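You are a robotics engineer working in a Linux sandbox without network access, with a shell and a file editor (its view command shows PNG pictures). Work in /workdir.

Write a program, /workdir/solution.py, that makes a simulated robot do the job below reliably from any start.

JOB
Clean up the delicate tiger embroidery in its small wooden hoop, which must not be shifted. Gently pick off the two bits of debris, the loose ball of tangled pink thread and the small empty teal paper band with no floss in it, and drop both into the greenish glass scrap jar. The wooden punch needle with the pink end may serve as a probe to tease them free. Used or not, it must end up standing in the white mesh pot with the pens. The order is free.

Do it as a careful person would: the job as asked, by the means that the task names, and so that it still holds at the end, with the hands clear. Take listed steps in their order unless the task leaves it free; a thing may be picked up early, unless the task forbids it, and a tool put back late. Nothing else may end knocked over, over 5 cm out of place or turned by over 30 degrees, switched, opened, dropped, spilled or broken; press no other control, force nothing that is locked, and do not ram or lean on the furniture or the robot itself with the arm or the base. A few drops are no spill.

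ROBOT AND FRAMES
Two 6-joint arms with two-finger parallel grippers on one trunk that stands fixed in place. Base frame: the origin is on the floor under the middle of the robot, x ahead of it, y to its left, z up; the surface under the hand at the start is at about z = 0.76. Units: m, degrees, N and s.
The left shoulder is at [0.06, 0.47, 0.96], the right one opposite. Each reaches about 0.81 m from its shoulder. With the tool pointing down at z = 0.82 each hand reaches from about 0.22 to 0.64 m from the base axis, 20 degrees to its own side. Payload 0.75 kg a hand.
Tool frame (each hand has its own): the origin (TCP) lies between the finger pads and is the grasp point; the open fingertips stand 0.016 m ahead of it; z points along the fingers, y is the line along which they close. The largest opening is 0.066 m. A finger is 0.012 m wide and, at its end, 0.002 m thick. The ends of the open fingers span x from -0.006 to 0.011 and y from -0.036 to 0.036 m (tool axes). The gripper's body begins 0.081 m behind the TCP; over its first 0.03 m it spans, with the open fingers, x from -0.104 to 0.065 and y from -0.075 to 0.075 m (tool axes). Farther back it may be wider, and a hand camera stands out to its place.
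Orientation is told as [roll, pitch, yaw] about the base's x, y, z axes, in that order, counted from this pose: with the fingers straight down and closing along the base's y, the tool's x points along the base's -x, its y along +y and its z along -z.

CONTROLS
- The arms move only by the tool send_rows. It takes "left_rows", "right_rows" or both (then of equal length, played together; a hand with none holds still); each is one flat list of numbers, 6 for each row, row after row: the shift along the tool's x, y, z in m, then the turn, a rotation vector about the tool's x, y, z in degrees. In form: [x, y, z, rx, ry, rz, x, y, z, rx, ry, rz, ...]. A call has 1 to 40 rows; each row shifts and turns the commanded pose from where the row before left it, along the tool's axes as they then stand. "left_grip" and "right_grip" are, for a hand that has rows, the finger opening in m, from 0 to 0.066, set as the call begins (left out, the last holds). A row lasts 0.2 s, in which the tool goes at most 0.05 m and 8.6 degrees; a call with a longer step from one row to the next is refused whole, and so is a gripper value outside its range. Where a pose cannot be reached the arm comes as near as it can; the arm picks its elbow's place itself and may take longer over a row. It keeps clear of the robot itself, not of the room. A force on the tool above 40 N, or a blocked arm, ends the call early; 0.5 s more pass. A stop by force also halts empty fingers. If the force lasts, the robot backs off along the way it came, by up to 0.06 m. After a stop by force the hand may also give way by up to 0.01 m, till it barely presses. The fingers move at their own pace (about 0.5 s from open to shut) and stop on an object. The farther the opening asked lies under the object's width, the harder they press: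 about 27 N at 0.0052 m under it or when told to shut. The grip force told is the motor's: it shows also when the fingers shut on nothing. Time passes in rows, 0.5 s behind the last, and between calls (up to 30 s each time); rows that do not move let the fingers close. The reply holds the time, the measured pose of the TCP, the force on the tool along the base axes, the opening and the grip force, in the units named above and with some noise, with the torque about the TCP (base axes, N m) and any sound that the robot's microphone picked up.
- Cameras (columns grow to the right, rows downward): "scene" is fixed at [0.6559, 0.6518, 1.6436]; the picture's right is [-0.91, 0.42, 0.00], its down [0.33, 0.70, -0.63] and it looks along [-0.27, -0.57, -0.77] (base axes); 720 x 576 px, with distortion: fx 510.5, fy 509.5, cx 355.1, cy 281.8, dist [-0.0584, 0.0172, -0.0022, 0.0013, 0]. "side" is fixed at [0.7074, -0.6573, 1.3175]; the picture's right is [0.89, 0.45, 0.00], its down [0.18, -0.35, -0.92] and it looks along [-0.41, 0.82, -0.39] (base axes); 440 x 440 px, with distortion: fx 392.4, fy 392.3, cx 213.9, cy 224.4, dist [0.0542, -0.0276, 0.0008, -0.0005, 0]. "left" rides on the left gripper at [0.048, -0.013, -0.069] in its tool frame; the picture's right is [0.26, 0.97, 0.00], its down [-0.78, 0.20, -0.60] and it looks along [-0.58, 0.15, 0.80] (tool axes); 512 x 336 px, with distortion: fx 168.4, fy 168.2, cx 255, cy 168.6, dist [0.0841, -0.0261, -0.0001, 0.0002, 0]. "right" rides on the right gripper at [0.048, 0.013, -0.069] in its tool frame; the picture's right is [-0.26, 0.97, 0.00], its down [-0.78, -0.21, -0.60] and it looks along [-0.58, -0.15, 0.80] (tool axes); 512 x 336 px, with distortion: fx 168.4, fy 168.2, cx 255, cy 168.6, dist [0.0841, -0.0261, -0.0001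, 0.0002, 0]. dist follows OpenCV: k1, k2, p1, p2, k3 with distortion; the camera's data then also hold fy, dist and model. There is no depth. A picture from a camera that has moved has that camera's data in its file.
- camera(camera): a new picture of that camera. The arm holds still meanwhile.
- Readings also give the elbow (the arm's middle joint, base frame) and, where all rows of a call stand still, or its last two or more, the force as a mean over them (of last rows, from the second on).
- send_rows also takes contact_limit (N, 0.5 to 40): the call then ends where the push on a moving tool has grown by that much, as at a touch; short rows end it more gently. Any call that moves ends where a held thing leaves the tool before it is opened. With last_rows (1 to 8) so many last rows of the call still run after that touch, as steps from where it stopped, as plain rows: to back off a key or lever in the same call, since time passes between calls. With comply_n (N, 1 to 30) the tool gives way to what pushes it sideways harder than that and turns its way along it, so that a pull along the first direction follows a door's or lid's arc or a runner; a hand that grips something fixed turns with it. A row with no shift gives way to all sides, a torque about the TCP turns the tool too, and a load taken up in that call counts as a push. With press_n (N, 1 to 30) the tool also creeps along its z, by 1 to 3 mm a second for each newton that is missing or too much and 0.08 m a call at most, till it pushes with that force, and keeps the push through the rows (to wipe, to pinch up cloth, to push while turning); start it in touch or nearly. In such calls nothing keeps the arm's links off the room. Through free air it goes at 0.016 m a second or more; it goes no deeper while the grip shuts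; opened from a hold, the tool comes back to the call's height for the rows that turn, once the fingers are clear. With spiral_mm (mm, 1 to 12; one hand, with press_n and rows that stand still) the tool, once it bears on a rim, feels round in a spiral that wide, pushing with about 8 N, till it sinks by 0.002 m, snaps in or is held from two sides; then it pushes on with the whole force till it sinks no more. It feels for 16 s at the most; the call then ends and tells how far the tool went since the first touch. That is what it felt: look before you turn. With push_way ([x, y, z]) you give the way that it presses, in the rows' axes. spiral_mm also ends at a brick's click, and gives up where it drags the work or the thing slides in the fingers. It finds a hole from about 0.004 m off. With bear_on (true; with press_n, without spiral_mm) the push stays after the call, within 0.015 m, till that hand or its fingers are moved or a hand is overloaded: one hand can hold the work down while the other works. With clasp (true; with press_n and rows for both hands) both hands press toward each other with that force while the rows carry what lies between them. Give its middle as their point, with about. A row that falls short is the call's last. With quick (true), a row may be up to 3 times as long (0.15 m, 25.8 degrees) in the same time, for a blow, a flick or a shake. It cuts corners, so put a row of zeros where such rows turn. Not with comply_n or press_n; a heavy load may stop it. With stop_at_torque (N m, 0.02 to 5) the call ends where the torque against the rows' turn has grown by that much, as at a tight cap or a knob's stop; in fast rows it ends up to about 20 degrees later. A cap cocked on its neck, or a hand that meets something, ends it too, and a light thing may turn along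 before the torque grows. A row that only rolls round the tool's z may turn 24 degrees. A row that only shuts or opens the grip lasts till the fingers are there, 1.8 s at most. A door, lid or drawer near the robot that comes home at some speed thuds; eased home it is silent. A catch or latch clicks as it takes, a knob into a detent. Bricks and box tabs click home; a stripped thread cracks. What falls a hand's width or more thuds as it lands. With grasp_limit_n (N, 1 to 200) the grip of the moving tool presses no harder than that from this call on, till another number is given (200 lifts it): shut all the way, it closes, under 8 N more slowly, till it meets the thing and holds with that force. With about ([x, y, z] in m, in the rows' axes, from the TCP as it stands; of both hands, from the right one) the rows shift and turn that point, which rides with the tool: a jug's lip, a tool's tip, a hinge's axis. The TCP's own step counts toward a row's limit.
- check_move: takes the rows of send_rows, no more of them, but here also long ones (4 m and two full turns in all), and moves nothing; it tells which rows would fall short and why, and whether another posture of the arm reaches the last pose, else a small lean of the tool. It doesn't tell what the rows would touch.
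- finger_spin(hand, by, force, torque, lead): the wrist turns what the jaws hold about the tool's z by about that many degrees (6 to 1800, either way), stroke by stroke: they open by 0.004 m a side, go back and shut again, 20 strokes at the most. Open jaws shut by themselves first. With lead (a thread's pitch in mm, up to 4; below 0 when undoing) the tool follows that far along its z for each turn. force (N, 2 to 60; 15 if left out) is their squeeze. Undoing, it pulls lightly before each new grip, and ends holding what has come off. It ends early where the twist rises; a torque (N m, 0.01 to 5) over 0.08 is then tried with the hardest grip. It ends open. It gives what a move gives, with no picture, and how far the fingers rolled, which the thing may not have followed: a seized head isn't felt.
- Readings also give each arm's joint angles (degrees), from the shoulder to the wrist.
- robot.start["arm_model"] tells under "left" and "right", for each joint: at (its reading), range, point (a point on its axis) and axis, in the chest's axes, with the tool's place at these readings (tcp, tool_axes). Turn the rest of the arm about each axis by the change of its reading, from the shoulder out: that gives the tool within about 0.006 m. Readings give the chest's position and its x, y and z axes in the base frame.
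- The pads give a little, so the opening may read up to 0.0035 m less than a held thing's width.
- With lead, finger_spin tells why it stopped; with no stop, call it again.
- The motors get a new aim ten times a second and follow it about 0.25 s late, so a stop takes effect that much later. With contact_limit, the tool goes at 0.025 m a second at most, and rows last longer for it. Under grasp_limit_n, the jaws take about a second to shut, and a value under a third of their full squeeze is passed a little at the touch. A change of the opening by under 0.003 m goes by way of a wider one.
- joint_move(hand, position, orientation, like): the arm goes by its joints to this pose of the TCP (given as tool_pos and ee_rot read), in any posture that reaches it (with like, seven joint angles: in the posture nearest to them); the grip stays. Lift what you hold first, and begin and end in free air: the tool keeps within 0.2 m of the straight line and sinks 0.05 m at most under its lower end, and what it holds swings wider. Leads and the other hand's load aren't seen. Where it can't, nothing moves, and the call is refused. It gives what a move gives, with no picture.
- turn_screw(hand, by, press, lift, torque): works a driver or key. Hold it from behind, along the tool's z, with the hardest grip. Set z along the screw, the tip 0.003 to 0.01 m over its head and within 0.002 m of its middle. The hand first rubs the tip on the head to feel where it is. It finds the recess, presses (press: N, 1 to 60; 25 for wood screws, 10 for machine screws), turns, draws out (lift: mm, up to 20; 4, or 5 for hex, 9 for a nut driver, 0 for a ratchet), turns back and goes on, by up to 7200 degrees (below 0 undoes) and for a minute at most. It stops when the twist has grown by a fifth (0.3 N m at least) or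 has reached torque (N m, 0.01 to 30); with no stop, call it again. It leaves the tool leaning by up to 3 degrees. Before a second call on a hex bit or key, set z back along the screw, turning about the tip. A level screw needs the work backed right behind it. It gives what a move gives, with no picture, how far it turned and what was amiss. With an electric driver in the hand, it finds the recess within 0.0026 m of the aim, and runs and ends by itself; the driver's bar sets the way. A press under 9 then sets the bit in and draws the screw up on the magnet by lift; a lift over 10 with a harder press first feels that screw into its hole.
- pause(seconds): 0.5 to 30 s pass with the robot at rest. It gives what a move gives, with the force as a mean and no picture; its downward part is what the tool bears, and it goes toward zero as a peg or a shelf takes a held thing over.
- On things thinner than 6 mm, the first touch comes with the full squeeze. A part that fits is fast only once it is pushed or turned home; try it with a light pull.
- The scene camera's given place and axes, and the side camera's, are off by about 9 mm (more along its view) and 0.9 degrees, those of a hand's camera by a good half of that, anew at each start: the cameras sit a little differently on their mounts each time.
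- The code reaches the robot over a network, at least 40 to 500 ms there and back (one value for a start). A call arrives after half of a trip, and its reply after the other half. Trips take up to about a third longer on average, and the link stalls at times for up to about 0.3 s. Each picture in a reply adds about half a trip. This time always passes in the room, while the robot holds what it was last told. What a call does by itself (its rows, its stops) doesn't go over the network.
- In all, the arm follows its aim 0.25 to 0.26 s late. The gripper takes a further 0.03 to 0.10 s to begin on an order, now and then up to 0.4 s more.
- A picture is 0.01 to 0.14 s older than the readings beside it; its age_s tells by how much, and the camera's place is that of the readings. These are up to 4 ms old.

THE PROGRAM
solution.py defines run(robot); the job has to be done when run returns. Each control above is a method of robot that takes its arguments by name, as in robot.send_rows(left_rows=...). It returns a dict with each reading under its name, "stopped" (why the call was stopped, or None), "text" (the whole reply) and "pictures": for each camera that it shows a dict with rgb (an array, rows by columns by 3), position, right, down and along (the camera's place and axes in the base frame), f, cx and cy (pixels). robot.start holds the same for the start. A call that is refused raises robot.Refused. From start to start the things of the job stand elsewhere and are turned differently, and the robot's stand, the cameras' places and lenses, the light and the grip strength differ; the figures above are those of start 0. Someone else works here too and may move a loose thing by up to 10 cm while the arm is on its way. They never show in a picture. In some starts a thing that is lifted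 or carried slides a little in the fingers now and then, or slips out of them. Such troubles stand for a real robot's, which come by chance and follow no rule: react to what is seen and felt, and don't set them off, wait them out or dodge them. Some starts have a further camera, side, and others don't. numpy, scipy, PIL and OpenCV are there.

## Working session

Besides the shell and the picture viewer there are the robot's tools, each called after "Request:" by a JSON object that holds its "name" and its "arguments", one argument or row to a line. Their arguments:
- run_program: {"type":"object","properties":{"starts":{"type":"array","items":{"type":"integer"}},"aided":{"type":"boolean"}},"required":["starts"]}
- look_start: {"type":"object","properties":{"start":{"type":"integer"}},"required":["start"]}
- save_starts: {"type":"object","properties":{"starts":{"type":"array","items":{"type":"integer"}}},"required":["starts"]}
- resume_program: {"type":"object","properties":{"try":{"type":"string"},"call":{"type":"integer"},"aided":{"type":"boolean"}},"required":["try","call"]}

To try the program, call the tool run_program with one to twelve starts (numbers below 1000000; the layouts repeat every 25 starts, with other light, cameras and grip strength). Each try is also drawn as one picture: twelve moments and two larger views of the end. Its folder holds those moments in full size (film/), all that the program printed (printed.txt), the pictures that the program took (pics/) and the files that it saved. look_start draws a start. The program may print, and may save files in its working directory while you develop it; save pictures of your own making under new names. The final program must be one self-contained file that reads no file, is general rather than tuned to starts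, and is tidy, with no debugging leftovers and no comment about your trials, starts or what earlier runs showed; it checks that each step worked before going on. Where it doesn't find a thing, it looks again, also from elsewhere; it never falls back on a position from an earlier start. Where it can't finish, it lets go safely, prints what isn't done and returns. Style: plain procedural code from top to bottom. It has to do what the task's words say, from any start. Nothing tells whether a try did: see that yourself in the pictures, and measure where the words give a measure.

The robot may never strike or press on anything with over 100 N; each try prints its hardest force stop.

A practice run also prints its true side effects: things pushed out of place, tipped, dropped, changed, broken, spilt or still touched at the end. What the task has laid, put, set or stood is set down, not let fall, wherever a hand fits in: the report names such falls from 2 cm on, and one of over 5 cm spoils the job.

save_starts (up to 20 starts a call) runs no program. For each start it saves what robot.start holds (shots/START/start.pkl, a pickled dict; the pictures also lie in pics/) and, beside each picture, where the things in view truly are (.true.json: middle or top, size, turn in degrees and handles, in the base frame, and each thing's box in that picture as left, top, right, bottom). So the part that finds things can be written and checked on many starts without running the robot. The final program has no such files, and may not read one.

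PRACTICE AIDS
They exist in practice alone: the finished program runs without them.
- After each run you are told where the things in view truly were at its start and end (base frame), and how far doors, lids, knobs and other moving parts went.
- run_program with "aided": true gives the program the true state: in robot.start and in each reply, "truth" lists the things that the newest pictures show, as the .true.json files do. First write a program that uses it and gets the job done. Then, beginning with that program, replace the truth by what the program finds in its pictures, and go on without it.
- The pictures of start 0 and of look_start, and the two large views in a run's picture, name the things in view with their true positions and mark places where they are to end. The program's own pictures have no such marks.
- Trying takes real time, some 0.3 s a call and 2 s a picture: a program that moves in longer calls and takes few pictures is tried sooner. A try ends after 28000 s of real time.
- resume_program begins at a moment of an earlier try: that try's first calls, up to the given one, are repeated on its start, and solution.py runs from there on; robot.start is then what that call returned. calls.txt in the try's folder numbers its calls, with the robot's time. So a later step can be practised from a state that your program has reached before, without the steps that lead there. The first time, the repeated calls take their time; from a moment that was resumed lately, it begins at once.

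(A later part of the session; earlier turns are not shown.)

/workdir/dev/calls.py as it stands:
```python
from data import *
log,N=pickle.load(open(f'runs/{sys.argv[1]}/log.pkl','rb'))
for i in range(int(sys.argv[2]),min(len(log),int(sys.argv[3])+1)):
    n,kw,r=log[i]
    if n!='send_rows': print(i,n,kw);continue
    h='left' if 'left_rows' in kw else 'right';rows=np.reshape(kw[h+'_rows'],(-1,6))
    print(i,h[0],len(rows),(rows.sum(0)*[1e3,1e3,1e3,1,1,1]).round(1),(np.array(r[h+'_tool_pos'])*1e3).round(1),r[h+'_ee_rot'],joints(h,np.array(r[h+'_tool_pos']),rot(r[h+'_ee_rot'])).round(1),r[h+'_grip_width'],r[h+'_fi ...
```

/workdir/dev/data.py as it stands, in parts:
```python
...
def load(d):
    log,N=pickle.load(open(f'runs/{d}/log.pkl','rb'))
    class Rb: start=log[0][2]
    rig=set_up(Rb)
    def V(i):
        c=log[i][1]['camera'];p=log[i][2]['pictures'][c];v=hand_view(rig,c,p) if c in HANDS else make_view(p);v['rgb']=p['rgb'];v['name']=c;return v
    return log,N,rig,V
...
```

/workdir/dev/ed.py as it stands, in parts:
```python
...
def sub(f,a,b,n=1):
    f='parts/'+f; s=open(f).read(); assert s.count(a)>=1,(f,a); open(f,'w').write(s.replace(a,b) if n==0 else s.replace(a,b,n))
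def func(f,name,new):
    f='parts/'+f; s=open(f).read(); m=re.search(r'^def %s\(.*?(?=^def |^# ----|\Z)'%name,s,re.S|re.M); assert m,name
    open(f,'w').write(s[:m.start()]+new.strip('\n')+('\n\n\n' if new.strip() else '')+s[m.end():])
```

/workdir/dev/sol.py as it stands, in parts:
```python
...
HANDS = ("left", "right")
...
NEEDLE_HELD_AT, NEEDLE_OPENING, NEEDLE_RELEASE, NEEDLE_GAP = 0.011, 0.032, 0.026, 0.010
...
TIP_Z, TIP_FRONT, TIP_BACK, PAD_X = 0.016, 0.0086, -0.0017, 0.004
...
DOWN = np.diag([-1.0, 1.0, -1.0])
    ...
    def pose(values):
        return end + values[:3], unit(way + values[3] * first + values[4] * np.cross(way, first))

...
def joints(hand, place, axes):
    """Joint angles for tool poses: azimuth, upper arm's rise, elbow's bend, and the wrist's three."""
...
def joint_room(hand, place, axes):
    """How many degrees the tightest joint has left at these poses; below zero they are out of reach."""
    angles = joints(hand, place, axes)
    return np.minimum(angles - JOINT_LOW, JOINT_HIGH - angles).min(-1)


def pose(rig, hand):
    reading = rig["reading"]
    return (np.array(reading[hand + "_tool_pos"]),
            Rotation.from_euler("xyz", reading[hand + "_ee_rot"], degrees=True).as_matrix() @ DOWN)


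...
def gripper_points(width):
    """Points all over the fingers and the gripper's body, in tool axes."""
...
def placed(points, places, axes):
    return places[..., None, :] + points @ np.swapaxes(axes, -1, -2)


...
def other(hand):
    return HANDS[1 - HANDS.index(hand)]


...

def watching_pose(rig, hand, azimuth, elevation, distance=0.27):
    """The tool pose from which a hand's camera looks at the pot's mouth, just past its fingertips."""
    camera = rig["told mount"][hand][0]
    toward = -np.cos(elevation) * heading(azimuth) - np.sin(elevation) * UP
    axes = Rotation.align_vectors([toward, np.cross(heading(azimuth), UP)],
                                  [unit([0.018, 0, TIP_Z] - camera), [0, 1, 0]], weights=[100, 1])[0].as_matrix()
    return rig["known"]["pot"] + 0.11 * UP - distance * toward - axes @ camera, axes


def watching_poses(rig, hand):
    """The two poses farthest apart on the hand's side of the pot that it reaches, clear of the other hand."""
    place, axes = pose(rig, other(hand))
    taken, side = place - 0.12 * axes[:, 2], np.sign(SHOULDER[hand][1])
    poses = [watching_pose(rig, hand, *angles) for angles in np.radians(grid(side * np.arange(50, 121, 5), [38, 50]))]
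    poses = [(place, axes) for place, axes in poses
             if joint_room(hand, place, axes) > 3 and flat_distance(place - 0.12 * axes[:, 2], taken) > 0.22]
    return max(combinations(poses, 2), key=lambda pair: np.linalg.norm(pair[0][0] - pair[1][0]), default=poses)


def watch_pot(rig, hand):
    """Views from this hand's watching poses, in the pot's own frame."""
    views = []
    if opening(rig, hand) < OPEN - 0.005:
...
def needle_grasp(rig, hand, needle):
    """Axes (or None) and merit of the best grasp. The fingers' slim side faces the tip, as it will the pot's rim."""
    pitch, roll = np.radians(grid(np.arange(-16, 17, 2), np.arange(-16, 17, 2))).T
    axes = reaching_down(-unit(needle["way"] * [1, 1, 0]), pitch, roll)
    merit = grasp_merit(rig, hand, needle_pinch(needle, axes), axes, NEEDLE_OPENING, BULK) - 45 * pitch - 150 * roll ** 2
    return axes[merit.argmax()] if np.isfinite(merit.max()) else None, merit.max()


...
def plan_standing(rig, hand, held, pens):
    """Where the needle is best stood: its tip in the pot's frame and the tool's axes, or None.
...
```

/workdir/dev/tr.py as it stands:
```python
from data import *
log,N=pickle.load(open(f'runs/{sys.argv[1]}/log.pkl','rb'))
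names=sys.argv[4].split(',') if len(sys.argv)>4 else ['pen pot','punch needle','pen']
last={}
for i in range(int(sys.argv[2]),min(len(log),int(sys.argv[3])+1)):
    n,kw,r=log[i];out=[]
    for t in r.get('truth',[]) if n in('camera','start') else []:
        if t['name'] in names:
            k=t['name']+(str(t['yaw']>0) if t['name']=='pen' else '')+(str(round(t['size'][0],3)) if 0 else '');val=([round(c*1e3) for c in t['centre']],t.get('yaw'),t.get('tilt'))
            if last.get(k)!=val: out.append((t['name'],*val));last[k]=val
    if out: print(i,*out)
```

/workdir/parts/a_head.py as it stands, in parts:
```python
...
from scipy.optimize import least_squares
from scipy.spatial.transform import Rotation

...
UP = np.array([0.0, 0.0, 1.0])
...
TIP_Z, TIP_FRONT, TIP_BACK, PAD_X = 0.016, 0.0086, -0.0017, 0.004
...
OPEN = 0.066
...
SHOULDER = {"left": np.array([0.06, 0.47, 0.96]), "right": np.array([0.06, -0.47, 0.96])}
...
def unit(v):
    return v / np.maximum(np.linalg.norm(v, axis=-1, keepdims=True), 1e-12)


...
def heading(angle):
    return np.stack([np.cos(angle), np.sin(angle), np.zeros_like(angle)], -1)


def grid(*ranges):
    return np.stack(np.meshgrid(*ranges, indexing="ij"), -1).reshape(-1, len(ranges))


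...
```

View /workdir/runs/042_start42/film.png

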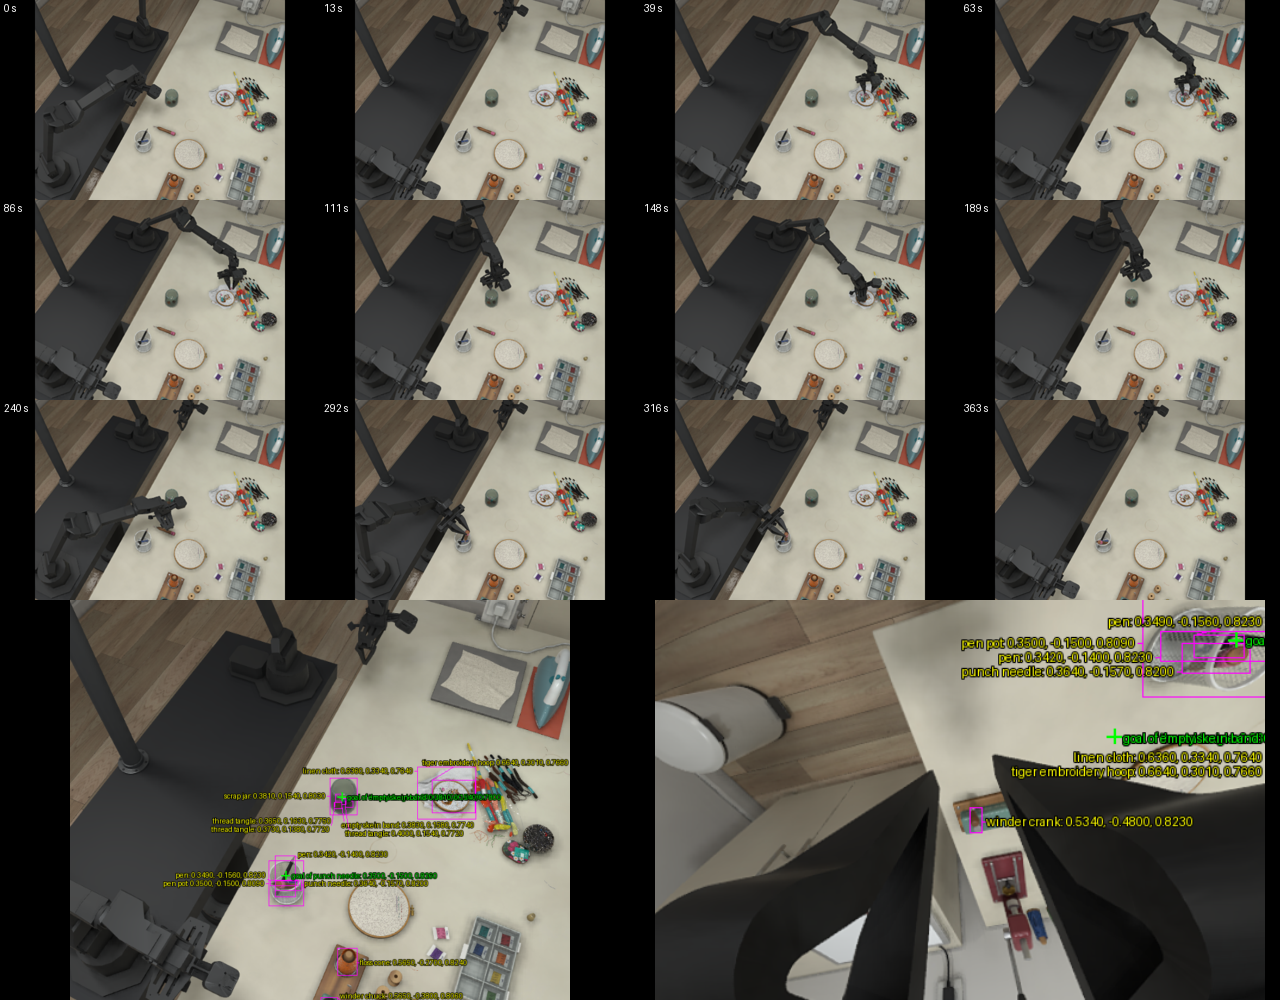

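```bash
cd /workdir && grep -vE "off|lift|eased|lying" runs/042_start42/notes.txt | tail -24 | cut -c1-230; echo;  grep -vE "off|lift|eased|lying" runs/042_start46/notes.txt | tail -24 | cut -c1-230; python3 dev/tr.py 042_start42 150 211 | tail -8; cat dev/pv.py
```

```text
129 in jar paper band 276 0.8062 [-0.0497 0.0333 0.2548]
138 pens (([-0.0176 -0.0261 0.006] [0.0079 0.048 0.1244]) ([0.0011 0.0315 0.006] [-0.0141 -0.0466 0.1236]))
139 hand right {end:[0.4827 -0.0417 0.769] way:[-1 -0.0076 0]} [-6.588 15.81]
169 shut [0.0023 0 -0.0017] 0.0175
170 in hand {end:[-0.0049 0 0.0083] way:[0.9997 -0 -0.0243]}
170 plan (0.01151 [0.012 -0.003 0.012] 0.007633 0.008642 [-15 6] 14.56)
175 held {end:[0.0528 -0.0415 0.2608] way:[-0.2133 0.0683 -0.9746] rating:[0.4714 0.3429]}
176 plan (0.01151 [0.012 -0.003 0.012] 0.007633 0.008642 [-15 6] 14.56)
179 held {end:[0.0458 -0.0286 0.2615] way:[-0.1399 -0.0548 -0.9886] rating:[0.2571 0.7714]}
180 plan (0.01151 [0.012 -0.003 0.012] 0.007633 0.008642 [-15 6] 14.56)
183 held {end:[0.0468 -0.0326 0.2605] way:[-0.1514 0.0161 -0.9883] rating:[0.4857 0.8714]}
183 drift [0.0085 -0.0223 -0.0022] [-0.0506 -0.0168 0.006]
183 stage [0.125 0.105 0.05] 0.1236 0.02471 [0.0154 -0.0275 0.122] [70.26 60.74 100.5 -89.43 83.35 129.9]
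186 held {end:[0.0341 -0.0024 0.2423] way:[-0.0855 -0.0677 -0.994] rating:[0.4286 0.7857]}
186 drift [-0.0005 0.0087 -0.0017] [0.0119 -0.0859 0.001]
186 stage [0.105 0.05] 0.1038 0.00699 [0.0111 -0.0081 0.103] [73.02 54.8 97.34 -89.96 87.52 133.7]
189 held {end:[0.0366 -0.0117 0.2455] way:[-0.1071 0.0699 -0.9918] rating:[0.5286 0.9]}
189 drift [0.0007 -0.0033 0.0021] [-0.008 0.0443 0.003]
189 stage [0.105 0.05] 0.1071 0.003176 [0.0109 0.0003 0.1066] [72.45 56.86 98.33 -88.73 85.6 137.5]
192 held {end:[0.0285 -0.0089 0.1884] way:[-0.0968 0.0386 -0.9946] rating:[0.4571 0.8]}
192 drift [-0.0003 -0.0008 -0.0011] [0.0059 0.0088 -0.0003]
192 stage [0.05] 0.04927 0.001805 [0.0041 -0.001 0.0491] [73.7 48.38 98.75 -88.7 87.17 144.3]
199 in [0.0005 0.0003 0.0007] [0.2223 0.2194 -0.0492]
210 standing 0.8581 [0.032 -0.012 0.002] [0.316 0.0395 -0.9479]

135 hand right {end:[0.4554 -0.0347 0.769] way:[-1 0.0079 0]} [3.246 20.22]
167 shut [0.0002 -0.0018 -0.0009] 0.0174
168 in hand {end:[-0.007 0 0.0085] way:[1 -0 -0.0013]}
168 plan (0.01029 [0.012 -0.006 0.012] 0.006696 0.008442 [-15 6] 13.57)
175 held {end:[0.0339 -0.0447 0.2491] way:[-0.1466 0.0968 -0.9845] rating:[0.8286 0.7429]}
177 plan (0.01064 [0.012 -0.006 0.012] 0.006696 0.008442 [-15 6] 16.99)
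182 held {end:[0.0401 -0.0235 0.2487] way:[-0.1384 0.0789 -0.9872] rating:[0.8857 0.8857]}
182 drift [0.0021 -0.0082 -0.013] [-0.0371 0.0647 0.0075]
182 stage [0.125 0.105 0.05] 0.111 0.01181 [0.0104 -0.0074 0.1104] [70.98 59.46 98.22 -87.86 83.46 127.7]
187 held {end:[0.0367 -0.0111 0.2442] way:[-0.1045 0.0222 -0.9943] rating:[0.8571 0.9571]}
187 drift [0.0006 0.0002 0.0003] [-0.0039 -0.0107 0.0001]
187 stage [0.105 0.05] 0.1055 0.001673 [0.0113 -0.0022 0.1049] [72.26 56.03 96.24 -89.35 86.21 127.4]
192 plan (0.01063 [0.012 -0.006 0.012] 0.006696 0.008442 [-15 6] 16.94)
197 held {end:[0.0403 -0.0216 0.2478] way:[-0.1382 0.0821 -0.987] rating:[0.7571 0.9429 0]}
197 drift [0.0018 -0.0084 -0.0135] [-0.0326 0.0617 0.0072]
197 stage [0.125 0.105 0.05] 0.1101 0.01018 [0.0106 -0.0051 0.1095] [70.98 59.24 97.65 -87.51 83.34 127.6]
202 held {end:[0.0356 -0.0116 0.246] way:[-0.1019 0.034 -0.9942] rating:[0.8571 0.9143]}
202 drift [0.0004 0.0003 0.001] [-0.0055 -0.0094 0.0002]
202 stage [0.105 0.05] 0.1072 0.001653 [0.0106 -0.0013 0.1067] [72.3 56.66 96.68 -89.35 85.87 128]
207 held {end:[0.0314 -0.0143 0.1883] way:[-0.1032 0.0283 -0.9943] rating:[0.6571 0.8571]}
207 drift [0.0007 -0.0018 0] [-0.0048 0.003 0.0006]
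207 stage [0.05] 0.04954 0.003817 [0.0062 -0.0047 0.0491] [72.95 49.07 98.38 -89.66 86.56 136.9]
215 in [-0.0016 -0.0008 -0.0003] [-0.2438 0.309 -0.1973]
226 standing 0.8374 [0.016 -0.028 0.002] [-0.0813 -0.2033 -0.9757]
174 ('punch needle', [385, -177, 954], -139.0, 8)
178 ('punch needle', [386, -177, 956], -139.0, 8)
179 ('punch needle', [386, -177, 955], -139.0, 8)
182 ('punch needle', [386, -177, 953], -139.0, 8)
185 ('punch needle', [378, -155, 937], -140.0, 5)
188 ('punch needle', [379, -156, 940], -140.0, 9)
191 ('punch needle', [372, -155, 883], -140.0, 7)
206 ('punch needle', [364, -157, 820], -125.0, 30) ('pen', [342, -140, 823], 73.0, 109) ('pen', [349, -156, 823], -113.0, 124)
from data import *
# pot close-ups: pv.py RUN from to
log,N,rig,V=load(sys.argv[1]);ims=[]
pot=[t['centre'] for n,kw,r in log for t in r.get('truth',[]) if t['name']=='pen pot']
pot=np.array(pot[0] if pot else [.35,-.1,.81])
for i in range(int(sys.argv[2]),min(len(log),int(sys.argv[3])+1)):
    if log[i][0]=='camera':
        v=V(i);c=pot+[0,0,.03];half=.11*v['focal'][0]/np.linalg.norm(c-v['place'])
        im=tile(v,c,half,[],350);cv2.putText(im,f"{i} {v['name']}",(3,14),0,.5,(0,0,255),1);ims.append(im)
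sheet(ims,4)
```

```bash
cd /workdir && python3 dev/pv.py 042_start42 171 210; python3 dev/calls.py 042_start42 170 211 | cut -c1-200;  python3 dev/calls.py 042_start46 168 197 | cut -c1-200
```

```text
170 r 14 [-14.8  19.2 -48.4  -3.7  -3.4  -0.2] [479.1 -21.7 812.7] [10.4, -6.3, -1.3] [46.1 23.2 37.1  2.7 64.2 45.9] 0.0175 33.2 [11.4, 12.3, -5.5] 
171 r 11 [  11.     0.7 -213.6    0.3    0.1    0.1] [ 444.4  -58.  1022. ] [10.5, -6.2, -1.5] [46.1 42.2 32.1  2.6 88.1 47.2] 0.0175 33.2 [-1.5, -1.7, -9.3] 
172 r 24 [  16.1 -124.9  -12.7   14.   -76.7   27.6] [ 379.3 -163.9 1047.9] [11.6, -85.8, -26.7] [ 70.5  64.   99.1 -89.2  84.  125.8] 0.0169 33.0 [4.4, 14.3, -3.4] 
173 r 4 [40.7  1.3  5.2  0.3  0.7 -2.6] [ 380.3 -163.4 1018.7] [-1.8, -85.4, -13.1] [ 70.4  60.7 100.6 -89.5  83.4 129.5] 0.0169 33.3 [-1.4, 2.9, 4.1] 
174 camera {'camera': 'scene'}
175 camera {'camera': 'side'}
176 r 4 [-27.6   0.8  -2.2  -0.4  -0.4   2.2] [ 381.  -162.  1031.7] [-3.1, -85.5, -11.7] [ 70.3  62.1  99.6 -89.4  83.4 127.1] 0.0169 32.8 [0.0, 0.5, -8.9] 
177 r 4 [28.3 -2.5  2.   0.4  0.4 -2. ] [ 380.6 -163.8 1020.7] [3.9, -85.3, -18.8] [ 70.3  61.1 100.5 -89.4  83.3 129.5] 0.0169 32.9 [-0.3, 3.5, 4.9] 
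178 camera {'camera': 'scene'}
179 camera {'camera': 'side'}
180 r 4 [-25.6   0.9  -2.   -0.3  -0.4   2.2] [ 381.  -163.2 1029.3] [1.5, -85.4, -16.4] [ 70.3  61.9  99.9 -89.3  83.4 127.9] 0.0169 32.5 [-0.6, -2.3, -8.3] 
181 r 4 [26.  -1.6  2.   0.3  0.3 -2.3] [ 380.9 -163.9 1018.5] [4.0, -85.3, -19.0] [ 70.3  60.7 100.5 -89.4  83.4 129.9] 0.0169 32.5 [0.7, 2.5, 5.0] 
182 camera {'camera': 'scene'}
183 camera {'camera': 'side'}
184 r 9 [ 14.6  21.5 -17.2   0.1  -3.    2.1] [ 369.  -142.3 1001.2] [35.7, -87.9, -50.9] [ 73.   54.8  97.3 -90.   87.5 133.7] 0.0169 32.9 [-2.7, -12.7, 2.7] 
185 camera {'camera': 'scene'}
186 camera {'camera': 'side'}
187 r 7 [-11.6 -10.    4.1   0.4   2.8   6.1] [ 370.9 -148.2 1004. ] [58.0, -82.7, -73.3] [ 72.4  56.9  98.3 -88.7  85.6 137.5] 0.0169 32.7 [4.1, 14.7, -6.0] 
188 camera {'camera': 'scene'}
189 camera {'camera': 'side'}
190 r 11 [68.2 -3.3 -4.6 -0.2 -1.5 -4.1] [ 363.2 -144.7  947.1] [53.0, -85.0, -68.6] [ 73.7  48.4  98.8 -88.7  87.2 144.3] 0.0169 33.0 [0.2, -2.4, 4.6] 
191 camera {'camera': 'scene'}
192 camera {'camera': 'side'}
193 r 8 [22.2  3.1 -0.4 -0.1  0.   0.1] [ 362.7 -142.7  924.8] [50.9, -85.4, -66.2] [ 73.9  44.9  98.4 -89.   87.1 147. ] 0.0169 33.1 [-2.2, -8.9, 4.8] 
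194 r 7 [18.8 -1.4 -2.2  0.4  0.3  1. ] [ 360.3 -141.3  905.8] [53.1, -84.7, -68.7] [ 74.2  41.9  97.6 -88.4  87.2 149.8] 0.0169 32.9 [-2.4, -12.0, 5.9] 
195 r 2 [ 1.4 -1.2  0.7 -0.1  0.1 -0.5] [ 360.3 -141.4  905. ] [53.7, -84.5, -69.4] [ 74.2  41.8  97.5 -88.3  87.2 150. ] 0.0169 33.2 [-1.7, -6.9, 4.8] 
196 r 2 [ 2.6 -0.6  0.2  0.  -0.  -0.4] [ 360.4 -141.4  903.1] [53.1, -84.7, -68.6] [ 74.2  41.6  97.6 -88.6  87.1 150.2] 0.0169 33.3 [0.2, -1.6, 4.1] 
197 r 2 [ 2.3 -0.5  0.1  0.   0.  -0.3] [ 360.3 -141.9  900.3] [47.9, -85.1, -63.6] [ 74.2  41.2  97.5 -88.3  87.2 149.9] 0.0169 33.2 [-2.6, -8.3, 4.8] 
198 r 2 [ 1.1 -0.2  0.1  0.  -0.  -0.2] [ 360.3 -141.8  899.8] [47.4, -85.1, -63.1] [ 74.2  41.1  97.4 -88.3  87.1 149.9] 0.0169 32.6 [-2.9, -8.4, 5.7] 
199 r 2 [ 0.9 -0.2  0.1  0.  -0.  -0.1] [ 360.1 -142.   898.5] [46.0, -85.2, -61.6] [ 74.2  41.   97.5 -88.4  87.1 150. ] 0.0169 32.3 [-0.2, -5.9, 5.4] 
200 r 2 [-6.7  1.4 -0.4 -0.1 -0.   1. ] [ 360.2 -141.6  898.4] [45.9, -85.2, -61.5] [ 74.2  40.9  97.4 -88.4  87.1 149.9] 0.0169 32.5 [1.2, 4.1, -3.0] 
201 r 2 [0. 0. 0. 0. 0. 0.] [ 360.2 -141.6  898.5] [45.3, -85.3, -60.8] [ 74.2  40.9  97.5 -88.5  87.  149.9] 0.0261 0.1 [-0.5, -0.5, -3.0] 
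202 r 12 [-21.9   3.  -52.3   0.1   0.1   1.1] [ 311.6 -128.   916.1] [48.3, -85.4, -63.8] [ 81.5  43.2  97.2 -82.6  91.6 147.7] 0.0261 0.0 [0.5, -3.1, -7.7] 
203 r 11 [-114.7    7.1   -5.5   -0.2   -0.1    0. ] [ 311.3 -127.8 1029.8] [47.9, -85.4, -63.1] [ 81.6  58.7  95.7 -83.5  93.5 130.8] 0.0261 0.0 [0.1, -1.7, -7.6] 
204 r 33 [ -37.  -292.   155.2   -9.2   73.   -58.2] [ 318.5 -470.4 1051.6] [1.0, -0.4, -0.3] [ -0.9  98.  100.2   1.   87.4  -0.6] 0.0261 0.1 [11.8, 1.4, 6.4] 
205 l 20 [-324.3 -223.6  199.4   32.8  -15.8  102. ] [378.7 -22.7 987.8] [-8.1, -32.9, -101.8] [-46.9  38.7  38.2 -32.   79.3  60.3] 0.0658 0.0 [-18.8, 19.9, -5.6] 
206 camera {'camera': 'left'}
207 l 16 [-16.6 -96.2 -13.8 -22.5  -5.2 -33.1] [283.6 -39.  999.5] [-5.3, -33.0, -63.5] [-64.6  60.1  71.3  -6.6  45.9   3.7] 0.0658 0.0 [10.7, -18.3, 1.9] 
208 camera {'camera': 'left'}
209 camera {'camera': 'scene'}
210 camera {'camera': 'side'}
211 l 21 [ 205.2  409.8 -154.4  -23.6   31.5  -61.5] [ 320.1  470.1 1047.7] [-1.4, 0.1, -0.3] [  1.1  97.3 100.3  -1.4  87.1   1.5] 0.0658 0.0 [-9.2, -2.3, -7.8] 
168 r 14 [-15.8  16.7 -49.1  -3.5  -3.7  -0.1] [476.7 -25.6 809. ] [8.0, -6.3, 3.3] [46.3 22.4 36.1  1.7 66.3 42. ] 0.0174 33.2 [2.5, 4.0, -7.5] 
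169 r 11 [  15.    -5.7 -214.9    0.2    0.2    0.1] [ 440.4  -62.9 1020.6] [8.3, -6.2, 3.3] [46.3 42.3 32.4  1.9 89.7 42.7] 0.0174 33.4 [-0.3, 0.8, -8.4] 
170 r 23 [  24.3 -128.2  -11.    15.1  -74.2   32.8] [ 374.8 -176.  1046.2] [8.2, -84.7, -23.6] [ 70.5  66.  101.7 -88.1  83.6 126.2] 0.0174 32.8 [4.8, 13.3, -4.0] 
171 r 4 [40.7  2.6  3.1 -0.2  0.8 -2.6] [ 373.  -175.1 1018. ] [1.1, -84.1, -15.7] [ 70.8  63.3 103.8 -88.5  82.6 130.3] 0.0174 33.3 [-1.2, -2.1, 3.2] 
172 l 20 [-325.3 -233.8  199.7   33.   -16.3  101.5] [372.3 -33.  990.3] [-7.5, -32.9, -101.9] [-48.2  38.2  36.7 -31.4  78.9  58.6] 0.0659 0.1 [-17.4, 19.9, -5.5] 
173 camera {'camera': 'left'}
174 camera {'camera': 'scene'}
175 camera {'camera': 'side'}
176 r 5 [-28.8   1.4  -2.9  -0.5  -0.4   2.2] [ 373.7 -172.1 1031.4] [-1.3, -84.2, -12.9] [ 70.8  64.7 102.7 -88.5  82.5 127.6] 0.0174 32.8 [-1.6, 1.5, -8.3] 
177 l 20 [ 338.5  188.5 -214.   -33.9   17.6 -101.3] [ 316.6  471.8 1049.6] [-0.7, -0.4, -0.1] [  1.   98.4 100.9  -0.7  87.1   1.1] 0.0659 0.1 [5.4, -0.5, -6.0] 
178 r 5 [27.7 20.5  2.7  1.7  0.2 -2.1] [ 378.6 -154.7 1014.9] [-8.5, -84.1, -6.7] [ 71.   59.5  98.4 -87.8  83.4 127.7] 0.0174 32.8 [-3.2, -13.4, 1.1] 
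179 l 20 [-319.2 -218.3  184.2   31.7  -17.1  102.3] [376.5  -5.2 996.7] [-6.4, -32.7, -102.3] [-46.1  43.8  45.3 -31.5  76.8  62.2] 0.0659 0.1 [-15.7, 17.0, -5.0] 
180 camera {'camera': 'left'}
181 camera {'camera': 'scene'}
182 camera {'camera': 'side'}
183 r 6 [ 5.6 10.6 -7.4 -0.2 -3.1 -2.3] [ 374.6 -141.9 1009.6] [-42.9, -86.0, 27.7] [ 72.2  56.   96.3 -89.4  86.2 127.5] 0.0174 33.1 [-3.1, -12.5, 2.9] 
184 l 6 [-4.8 10.4 -6.   2.2 -0.1  4.5] [ 383.7  -11.8 1003.7] [-5.9, -33.2, -107.8] [-45.6  38.7  35.1 -32.2  83.7  64.8] 0.0659 0.0 [-19.2, 18.4, -7.3] 
185 camera {'camera': 'left'}
186 camera {'camera': 'scene'}
187 camera {'camera': 'side'}
188 r 11 [58.3 -1.4 -4.  -0.  -0.2 -0.1] [ 368.5 -141.3  955.8] [-43.6, -86.2, 28.3] [ 73.1  49.   97.7 -89.3  86.9 136. ] 0.0174 33.6 [1.5, 1.7, 4.6] 
189 camera {'camera': 'scene'}
190 camera {'camera': 'side'}
191 r 9 [-89.   -2.3  -4.    0.1   0.2   2.3] [ 367.1 -142.  1029. ] [-44.0, -86.1, 28.8] [ 73.3  58.6  96.1 -88.7  87.1 124.7] 0.0174 33.1 [1.6, -1.6, -7.5] 
192 l 20 [ 335.6  151.3 -190.6  -33.6   17.4 -106.7] [ 319.   469.  1050.5] [-0.7, -0.7, -0.1] [  0.3  98.1 100.5  -0.7  86.9   0.5] 0.0659 0.1 [6.0, -0.9, -5.8] 
193 r 4 [16.6 -8.5 15.8 -0.5  3.4  2. ] [ 379.2 -151.6 1015. ] [-4.5, -83.9, -10.7] [ 71.   59.2  97.6 -87.5  83.3 127.6] 0.0174 32.8 [2.0, 13.1, -4.9] 
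194 l 20 [-316.2 -218.3  184.8   31.8  -16.8  102.2] [376.2  -5.7 996. ] [-6.5, -32.7, -102.1] [-46.1  43.8  45.4 -31.5  76.7  62.1] 0.0659 0.1 [-17.1, 17.3, -5.2] 
195 camera {'camera': 'left'}
196 camera {'camera': 'scene'}
197 camera {'camera': 'side'}
```

View /workdir/out/a.png

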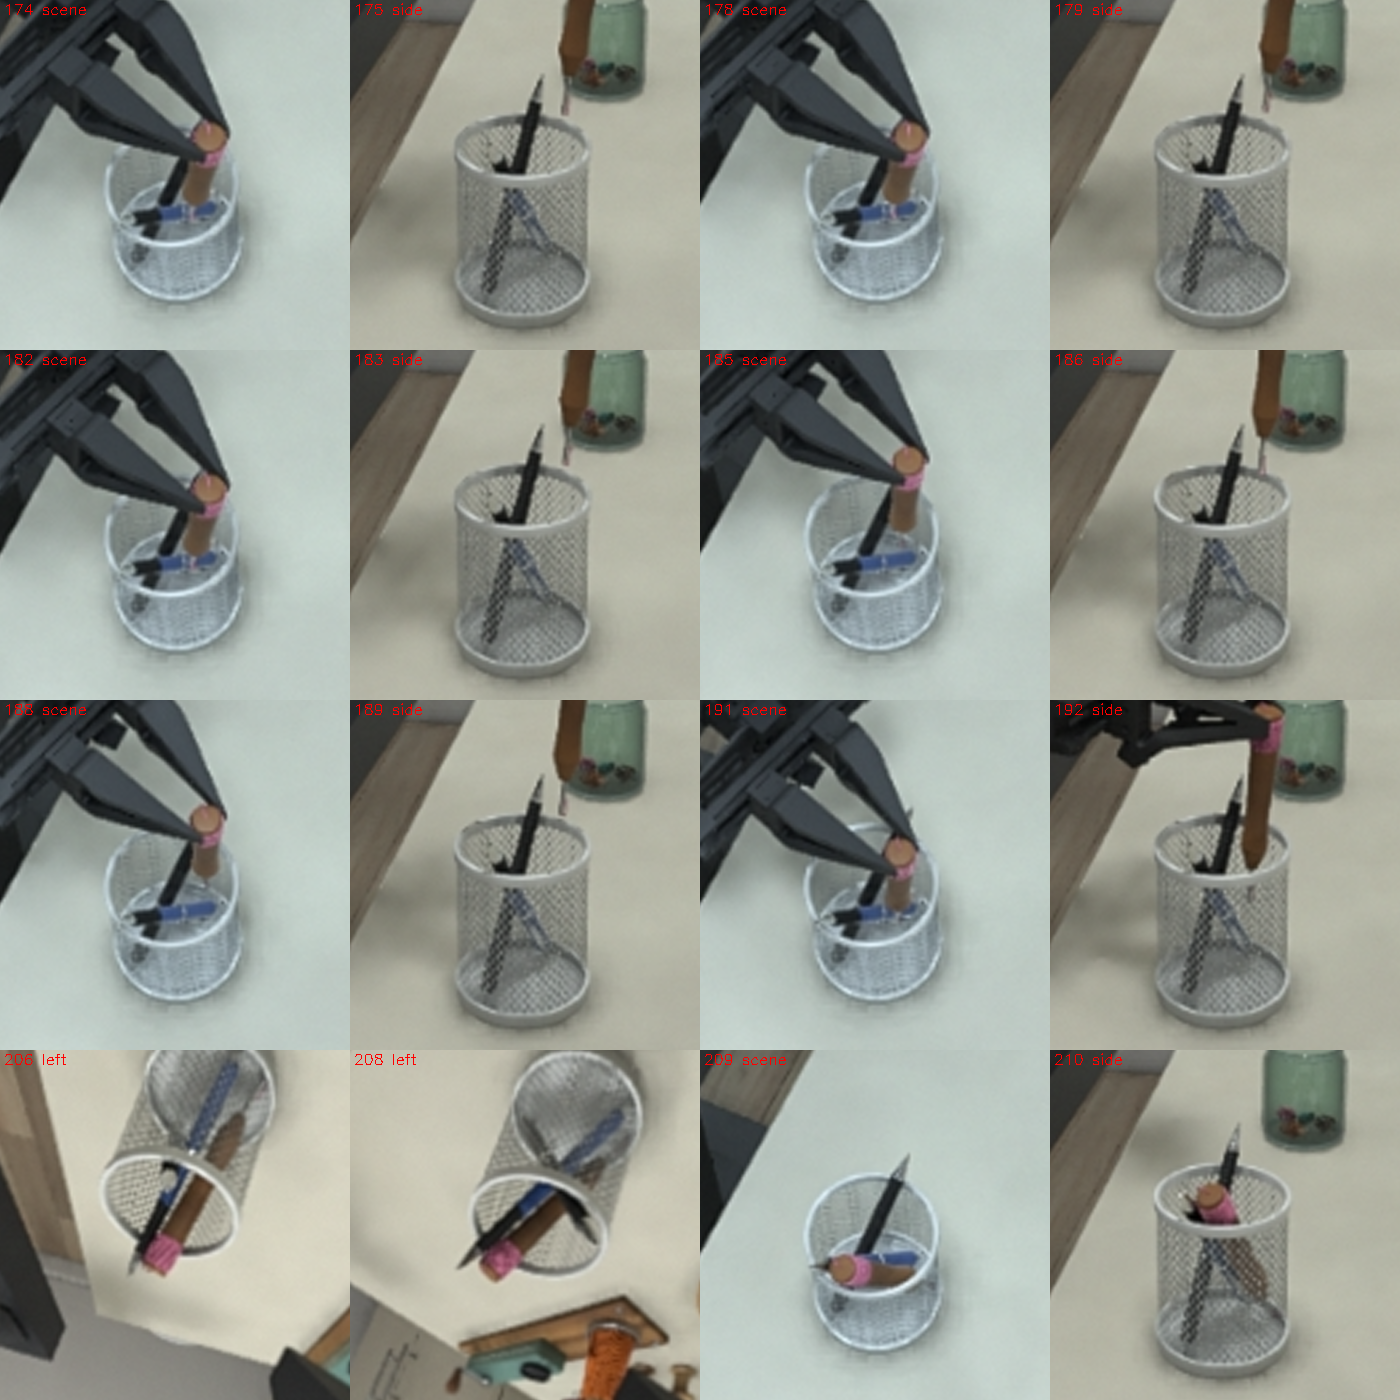

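```bash
cd /workdir && for d in shots/*; do [ -f $d/pics/000_side.png ] || echo -n "$d "; done; ls shots | wc -l
```

```text
40
```

Request:
{"name": "save_starts", "arguments": {
  "starts": [1001,2002,3003,4004,5005,6006,7007,8008,9009,10010,123456,234567,345678,456789,567890,678901,789012,890123,901234,999999]
}}

```text
shots/1001: start.pkl, pics/000_scene.true.json, pics/000_right.true.json, pics/000_left.true.json, pics/000_side.true.json
shots/2002: start.pkl, pics/000_scene.true.json, pics/000_right.true.json, pics/000_left.true.json, pics/000_side.true.json
shots/3003: start.pkl, pics/000_scene.true.json, pics/000_right.true.json, pics/000_left.true.json, pics/000_side.true.json
shots/4004: start.pkl, pics/000_scene.true.json, pics/000_right.true.json, pics/000_left.true.json, pics/000_side.true.json
shots/5005: start.pkl, pics/000_scene.true.json, pics/000_right.true.json, pics/000_left.true.json, pics/000_side.true.json
shots/6006: start.pkl, pics/000_scene.true.json, pics/000_right.true.json, pics/000_left.true.json, pics/000_side.true.json
shots/7007: start.pkl, pics/000_scene.true.json, pics/000_right.true.json, pics/000_left.true.json, pics/000_side.true.json
shots/8008: start.pkl, pics/000_scene.true.json, pics/000_right.true.json, pics/000_left.true.json, pics/000_side.true.json
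shots/9009: start.pkl, pics/000_scene.true.json, pics/000_right.true.json, pics/000_left.true.json, pics/000_side.true.json
shots/10010: start.pkl, pics/000_scene.true.json, pics/000_right.true.json, pics/000_left.true.json, pics/000_side.true.json
shots/123456: start.pkl, pics/000_scene.true.json, pics/000_right.true.json, pics/000_left.true.json, pics/000_side.true.json
shots/234567: start.pkl, pics/000_scene.true.json, pics/000_right.true.json, pics/000_left.true.json, pics/000_side.true.json
shots/345678: start.pkl, pics/000_scene.true.json, pics/000_right.true.json, pics/000_left.true.json, pics/000_side.true.json
shots/456789: start.pkl, pics/000_scene.true.json, pics/000_right.true.json, pics/000_left.true.json, pics/000_side.true.json
shots/567890: start.pkl, pics/000_scene.true.json, pics/000_right.true.json, pics/000_left.true.json, pics/000_side.true.json
shots/678901: start.pkl, pics/000_scene.true.json, pics/000_right.true.json, pics/000_left.true.json, pics/000_side.true.json
shots/789012: start.pkl, pics/000_scene.true.json, pics/000_right.true.json, pics/000_left.true.json, pics/000_side.true.json
shots/890123: start.pkl, pics/000_scene.true.json, pics/000_right.true.json, pics/000_left.true.json, pics/000_side.true.json
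shots/901234: start.pkl, pics/000_scene.true.json, pics/000_right.true.json, pics/000_left.true.json, pics/000_side.true.json
shots/999999: start.pkl, pics/000_scene.true.json, pics/000_right.true.json, pics/000_left.true.json, pics/000_side.true.json
```

```bash
cd /workdir && python3 - <<'E'
import sys; sys.path.insert(0,'dev')
from ed import *
sub('a_head.py','from scipy.spatial.transform import Rotation','from scipy.spatial.distance import cdist\nfrom scipy.spatial.transform import Rotation')
func('f_needle.py','watching_pose','''def watching_pose(rig, hand, azimuth, elevation, distance):
    """The tool pose from which a hand's camera looks at the pot's mouth, just past its fingertips."""
    camera = rig["told mount"][hand][0]
    toward = -np.cos(elevation) * heading(azimuth) - np.sin(elevation) * UP
    axes = Rotation.align_vectors([toward, np.cross(heading(azimuth), UP)],
                                  [unit([0.018, 0, TIP_Z] - camera), [0, 1, 0]], weights=[100, 1])[0].as_matrix()
    return rig["known"]["pot"] + 0.11 * UP - distance * toward - axes @ camera, axes
''')
func('f_needle.py','watching_poses','''def watching_poses(rig, hand):
    """The two poses on the hand's side of the pot that tell depth best, clear of the other hand at any height."""
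    azimuths = np.sign(SHOULDER[hand][1]) * np.radians(np.arange(50, 131, 5))
    gripper, choices = gripper_points(OPEN), []
    taken = placed(gripper, *pose(rig, other(hand)))[:, :2]
    for azimuth, elevation, distance in grid(azimuths, np.radians([38, 50]), [0.27, 0.31, 0.35]):
        there = watching_pose(rig, hand, azimuth, elevation, distance)
        if joint_room(hand, *there) > 3 and cdist(placed(gripper, *there)[:, :2], taken).min() > 0.045:
            choices.append((there, azimuth, distance))
    best = max(combinations(choices, 2), default=choices,
               key=lambda pair: abs(pair[0][1] - pair[1][1]) / (pair[0][2] * pair[1][2]))
    return [choice[0] for choice in best]
''')
E
sh dev/build.sh; cat > dev/t25.py <<'E'
from data import *
import sol
for run,calls in (('042_start42',(173,190)),('042_start46',(171,188)),('042_start35',None),('042_start39',None)):
    log,N,rig,V=load(run)
    pot=np.array([t['centre'] for t in log[0][2]['truth'] if t['name']=='pen pot'][0]);pot[2]=.76;rig['known']['pot']=pot
    hand=[n[2] for n in N if n[1]=='hand'][0]
    st=[n[0] for n in N if n[1]=='stage']
    for c in (st[0],st[-1]):
        j=max(k for k in range(c) if log[k][0]!='camera');rig['reading']=log[j][2]
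        t=time.time();P=watching_poses(rig,other(hand))
        print(run,hand,pose(rig,hand)[0],'%.2fs'%(time.time()-t))
        for p,a in P:
            c=p+a@rig['told mount'][other(hand)][0]-pot-.11*UP
            print('    az %.0f el %.0f d %.2f'%(np.degrees(np.arctan2(c[1],c[0])),np.degrees(np.arcsin(unit(c)[2])),np.linalg.norm(c)),p,joints(other(hand),p,a).round(0))
E
python3 dev/t25.py
```

```text
042_start42 right [ 0.3809 -0.1639  1.0185] 0.14s
    az 80 el 38 d 0.31 [0.3803 0.0135 1.0281] [-44.  47.  45. -32.  81.  63.]
    az 120 el 38 d 0.35 [0.2524 0.022  1.0527] [-65.  75.  82.  -7.  50.   3.]
042_start42 right [ 0.3632 -0.1447  0.9471] 0.14s
    az 80 el 38 d 0.31 [0.3803 0.0135 1.0281] [-44.  47.  45. -32.  81.  63.]
    az 95 el 38 d 0.35 [0.3342 0.0472 1.0527] [-47.  65.  69. -28.  67.  50.]
042_start46 right [ 0.3789 -0.1542  1.0156] 0.14s
    az 75 el 38 d 0.35 [0.4026 0.0411 1.053 ] [-40.  44.  36. -33.  91.  67.]
    az 110 el 38 d 0.35 [0.2835 0.0368 1.053 ] [-57.  73.  80. -18.  54.  24.]
042_start46 right [ 0.369  -0.1433  0.9538] 0.13s
    az 75 el 38 d 0.35 [0.4026 0.0411 1.053 ] [-40.  44.  36. -33.  91.  67.]
    az 95 el 38 d 0.35 [0.3341 0.0476 1.053 ] [-47.  66.  69. -28.  66.  49.]
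042_start35 left [ 0.3755 -0.1098  1.0229] 0.22s
    az -50 el 38 d 0.31 [ 0.4576 -0.2258  1.0276] [  20.   44.   39.   29.  112. -108.]
    az -125 el 38 d 0.31 [ 0.2563 -0.2365  1.0276] [ 39. 107. 118.  21.  51. -30.]
042_start35 left [ 0.3691 -0.1086  0.9417] 0.22s
    az -50 el 38 d 0.31 [ 0.4576 -0.2258  1.0276] [  20.   44.   39.   29.  112. -108.]
    az -130 el 38 d 0.35 [ 0.2245 -0.2519  1.0522] [ 45. 116. 119.  13.  56. -15.]
042_start39 left [ 0.3728 -0.1067  1.0214] 0.22s
    az -50 el 38 d 0.31 [ 0.4578 -0.2261  1.0278] [  20.   44.   39.   30.  112. -108.]
    az -130 el 38 d 0.35 [ 0.2243 -0.2522  1.0524] [ 45. 116. 119.  13.  55. -14.]
042_start39 left [ 0.3785 -0.0976  0.9358] 0.20s
    az -50 el 38 d 0.31 [ 0.4578 -0.2261  1.0278] [  20.   44.   39.   30.  112. -108.]
    az -130 el 38 d 0.31 [ 0.2445 -0.228   1.0278] [ 46. 109. 119.  14.  48. -15.]
```

```bash
cd /workdir && cat > dev/t26.py <<'E'
from data import *
import sol
log,N,rig,V=load('042_start46')
pens=[n[2] for n in N if n[1]=='pens'][0]
held={"end": np.array([PAD_X - NEEDLE_HELD_AT, 0, 0.009]), "way": np.array([1.0, 0, 0])}
rig['known']={'jar':np.array([.4,.2,.76]),'hoop':np.array([.66,.35,.76])}
last=[None];sol.note=lambda *a:last.__setitem__(0,a)
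print('pot: rows x, cols y; L/R plan, number of watch poses')
for x in (.27,.31,.35,.40,.45):
    row=[]
    for y in (-.25,-.2,-.15,-.1,-.05,0.,.05):
        rig['known']['pot']=np.array([x,y,.76]);s=''
        for h in HANDS:
            p=plan_standing(rig,h,held,pens)
            if p is None: s+='-        ';continue
            tip,ax=p;pl=rig['known']['pot']+tip-ax@(held['end']+.128*held['way'])+.1*UP
            rig['reading']={h+'_tool_pos':pl,h+'_ee_rot':Rotation.from_matrix(ax@DOWN).as_euler('xyz',degrees=True)}
            P=watching_poses(rig,other(h));az=[np.degrees(np.arctan2(*(q+a@rig['told mount'][other(h)][0]-rig['known']['pot'])[[1,0]])) for q,a in P]
            s+='%s%3.0f/%d/%2.0f '%(h[0],last[0][1][0]*1e3,len(P),np.ptp(az) if P else 0)
        row.append(s)
    print(x,'|'.join(row))
print('needle')
rig['known']['pot']=np.array([.35,-.1,.76])
for yaw in (180,135,90,225,270,0):
  for x in (.40,.48,.56):
    row=[]
    for y in (-.12,-.07,-.03,.02,.07,.12):
        n={'end':np.array([x,y,.769]),'way':heading(np.radians(yaw))}
        row.append('%4.0f %4.0f'%tuple(needle_grasp(rig,h,n)[1] for h in HANDS))
    print(yaw,x,' | '.join(row))
E
time python3 dev/t26.py
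```

```text
pot: rows x, cols y; L/R plan, number of watch poses
0.27 l  7/2/65 r  4/2/30 |l  7/2/70 r 10/2/35 |l  9/2/65 r 10/2/45 |l 10/2/80 r 11/2/55 |l 11/2/80 r 11/2/60 |l 11/2/80 r 10/2/65 |l 10/2/75 r  9/2/65 
0.31 -        r  6/2/20 |l  6/2/80 r 10/2/30 |l  9/2/65 r 10/2/40 |l 10/2/80 r 11/2/45 |l 11/2/80 r 11/2/55 |l 11/2/80 r 10/2/65 |l 10/2/65 r  9/2/65 
0.35 -        r  7/2/10 |l  5/2/80 r 10/2/25 |l  8/2/80 r 11/2/35 |l 10/2/80 r 11/2/40 |l 11/2/80 r 11/2/45 |l 11/2/75 r 10/2/60 |l 10/2/60 r  9/2/70 
0.4 -        r  9/0/ 0 |-        r 10/2/20 |l  8/2/75 r 11/2/25 |l 10/2/75 r 11/2/30 |l 11/2/65 r 11/2/35 |l 11/2/60 r 10/2/50 |l 10/2/50 r  9/2/60 
0.45 -        r 10/0/ 0 |-        r 10/2/10 |l  6/2/55 r 11/2/15 |l 10/2/60 r 11/2/20 |l 10/2/55 r 10/2/30 |l 11/2/50 r 10/2/40 |l 11/2/40 r  9/2/50 
needle
180 0.4 -inf -inf | -inf -inf | -inf -inf |   27  -10 |   33    4 |   28 -inf
180 0.48 -inf   28 | -inf   21 |   -2   10 |   12   -4 |   22 -inf |   27 -inf
180 0.56 -inf   14 | -inf    5 | -inf   -7 | -inf -inf |    5 -inf |   14 -inf
135 0.4 -inf -inf | -inf -inf | -inf -inf |   17   -9 |   29   15 |   28 -inf
135 0.48 -inf   33 | -inf   28 | -inf   18 |   12 -inf |   19 -inf |   24 -inf
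135 0.56 -inf   24 | -inf    4 | -inf -inf | -inf -inf |    7 -inf |   14 -inf
90 0.4 -inf -inf | -inf -inf | -inf -inf |   -2 -inf |   22 -inf |   25 -inf
90 0.48 -inf   30 | -inf   30 |   -1   23 |   12   22 |   22 -inf |   30 -inf
90 0.56 -inf   32 | -inf   25 | -inf -inf | -inf -inf |    4 -inf |   14 -inf
225 0.4 -inf -inf | -inf -inf | -inf -inf |   33 -inf |   28    5 |    7 -inf
225 0.48 -inf   19 | -inf    8 | -inf    3 |   26    3 |   32 -inf |   30 -inf
225 0.56 -inf   14 | -inf    7 | -inf -inf | -inf -inf |    4 -inf |   24 -inf
270 0.4 -inf -inf | -inf -inf | -inf -inf |   33   -1 |   18    5 |   17 -inf
270 0.48 -inf   19 | -inf   10 |   16    0 |   32   -3 |   28 -inf |   24 -inf
270 0.56 -inf   14 | -inf    4 | -inf   -8 | -inf -inf |   25 -inf |   32 -inf
0 0.4 -inf -inf | -inf -inf | -inf -inf |   23 -inf |   33   25 |   28 -inf
0 0.48 -inf   -7 | -inf -inf | -inf -inf |   32   12 |   33 -inf |   24 -inf
0 0.56 -inf   33 | -inf   26 | -inf -inf | -inf -inf |   26 -inf |   33 -inf
real	0m56.864s
user	0m54.080s
sys	0m0.588s
```

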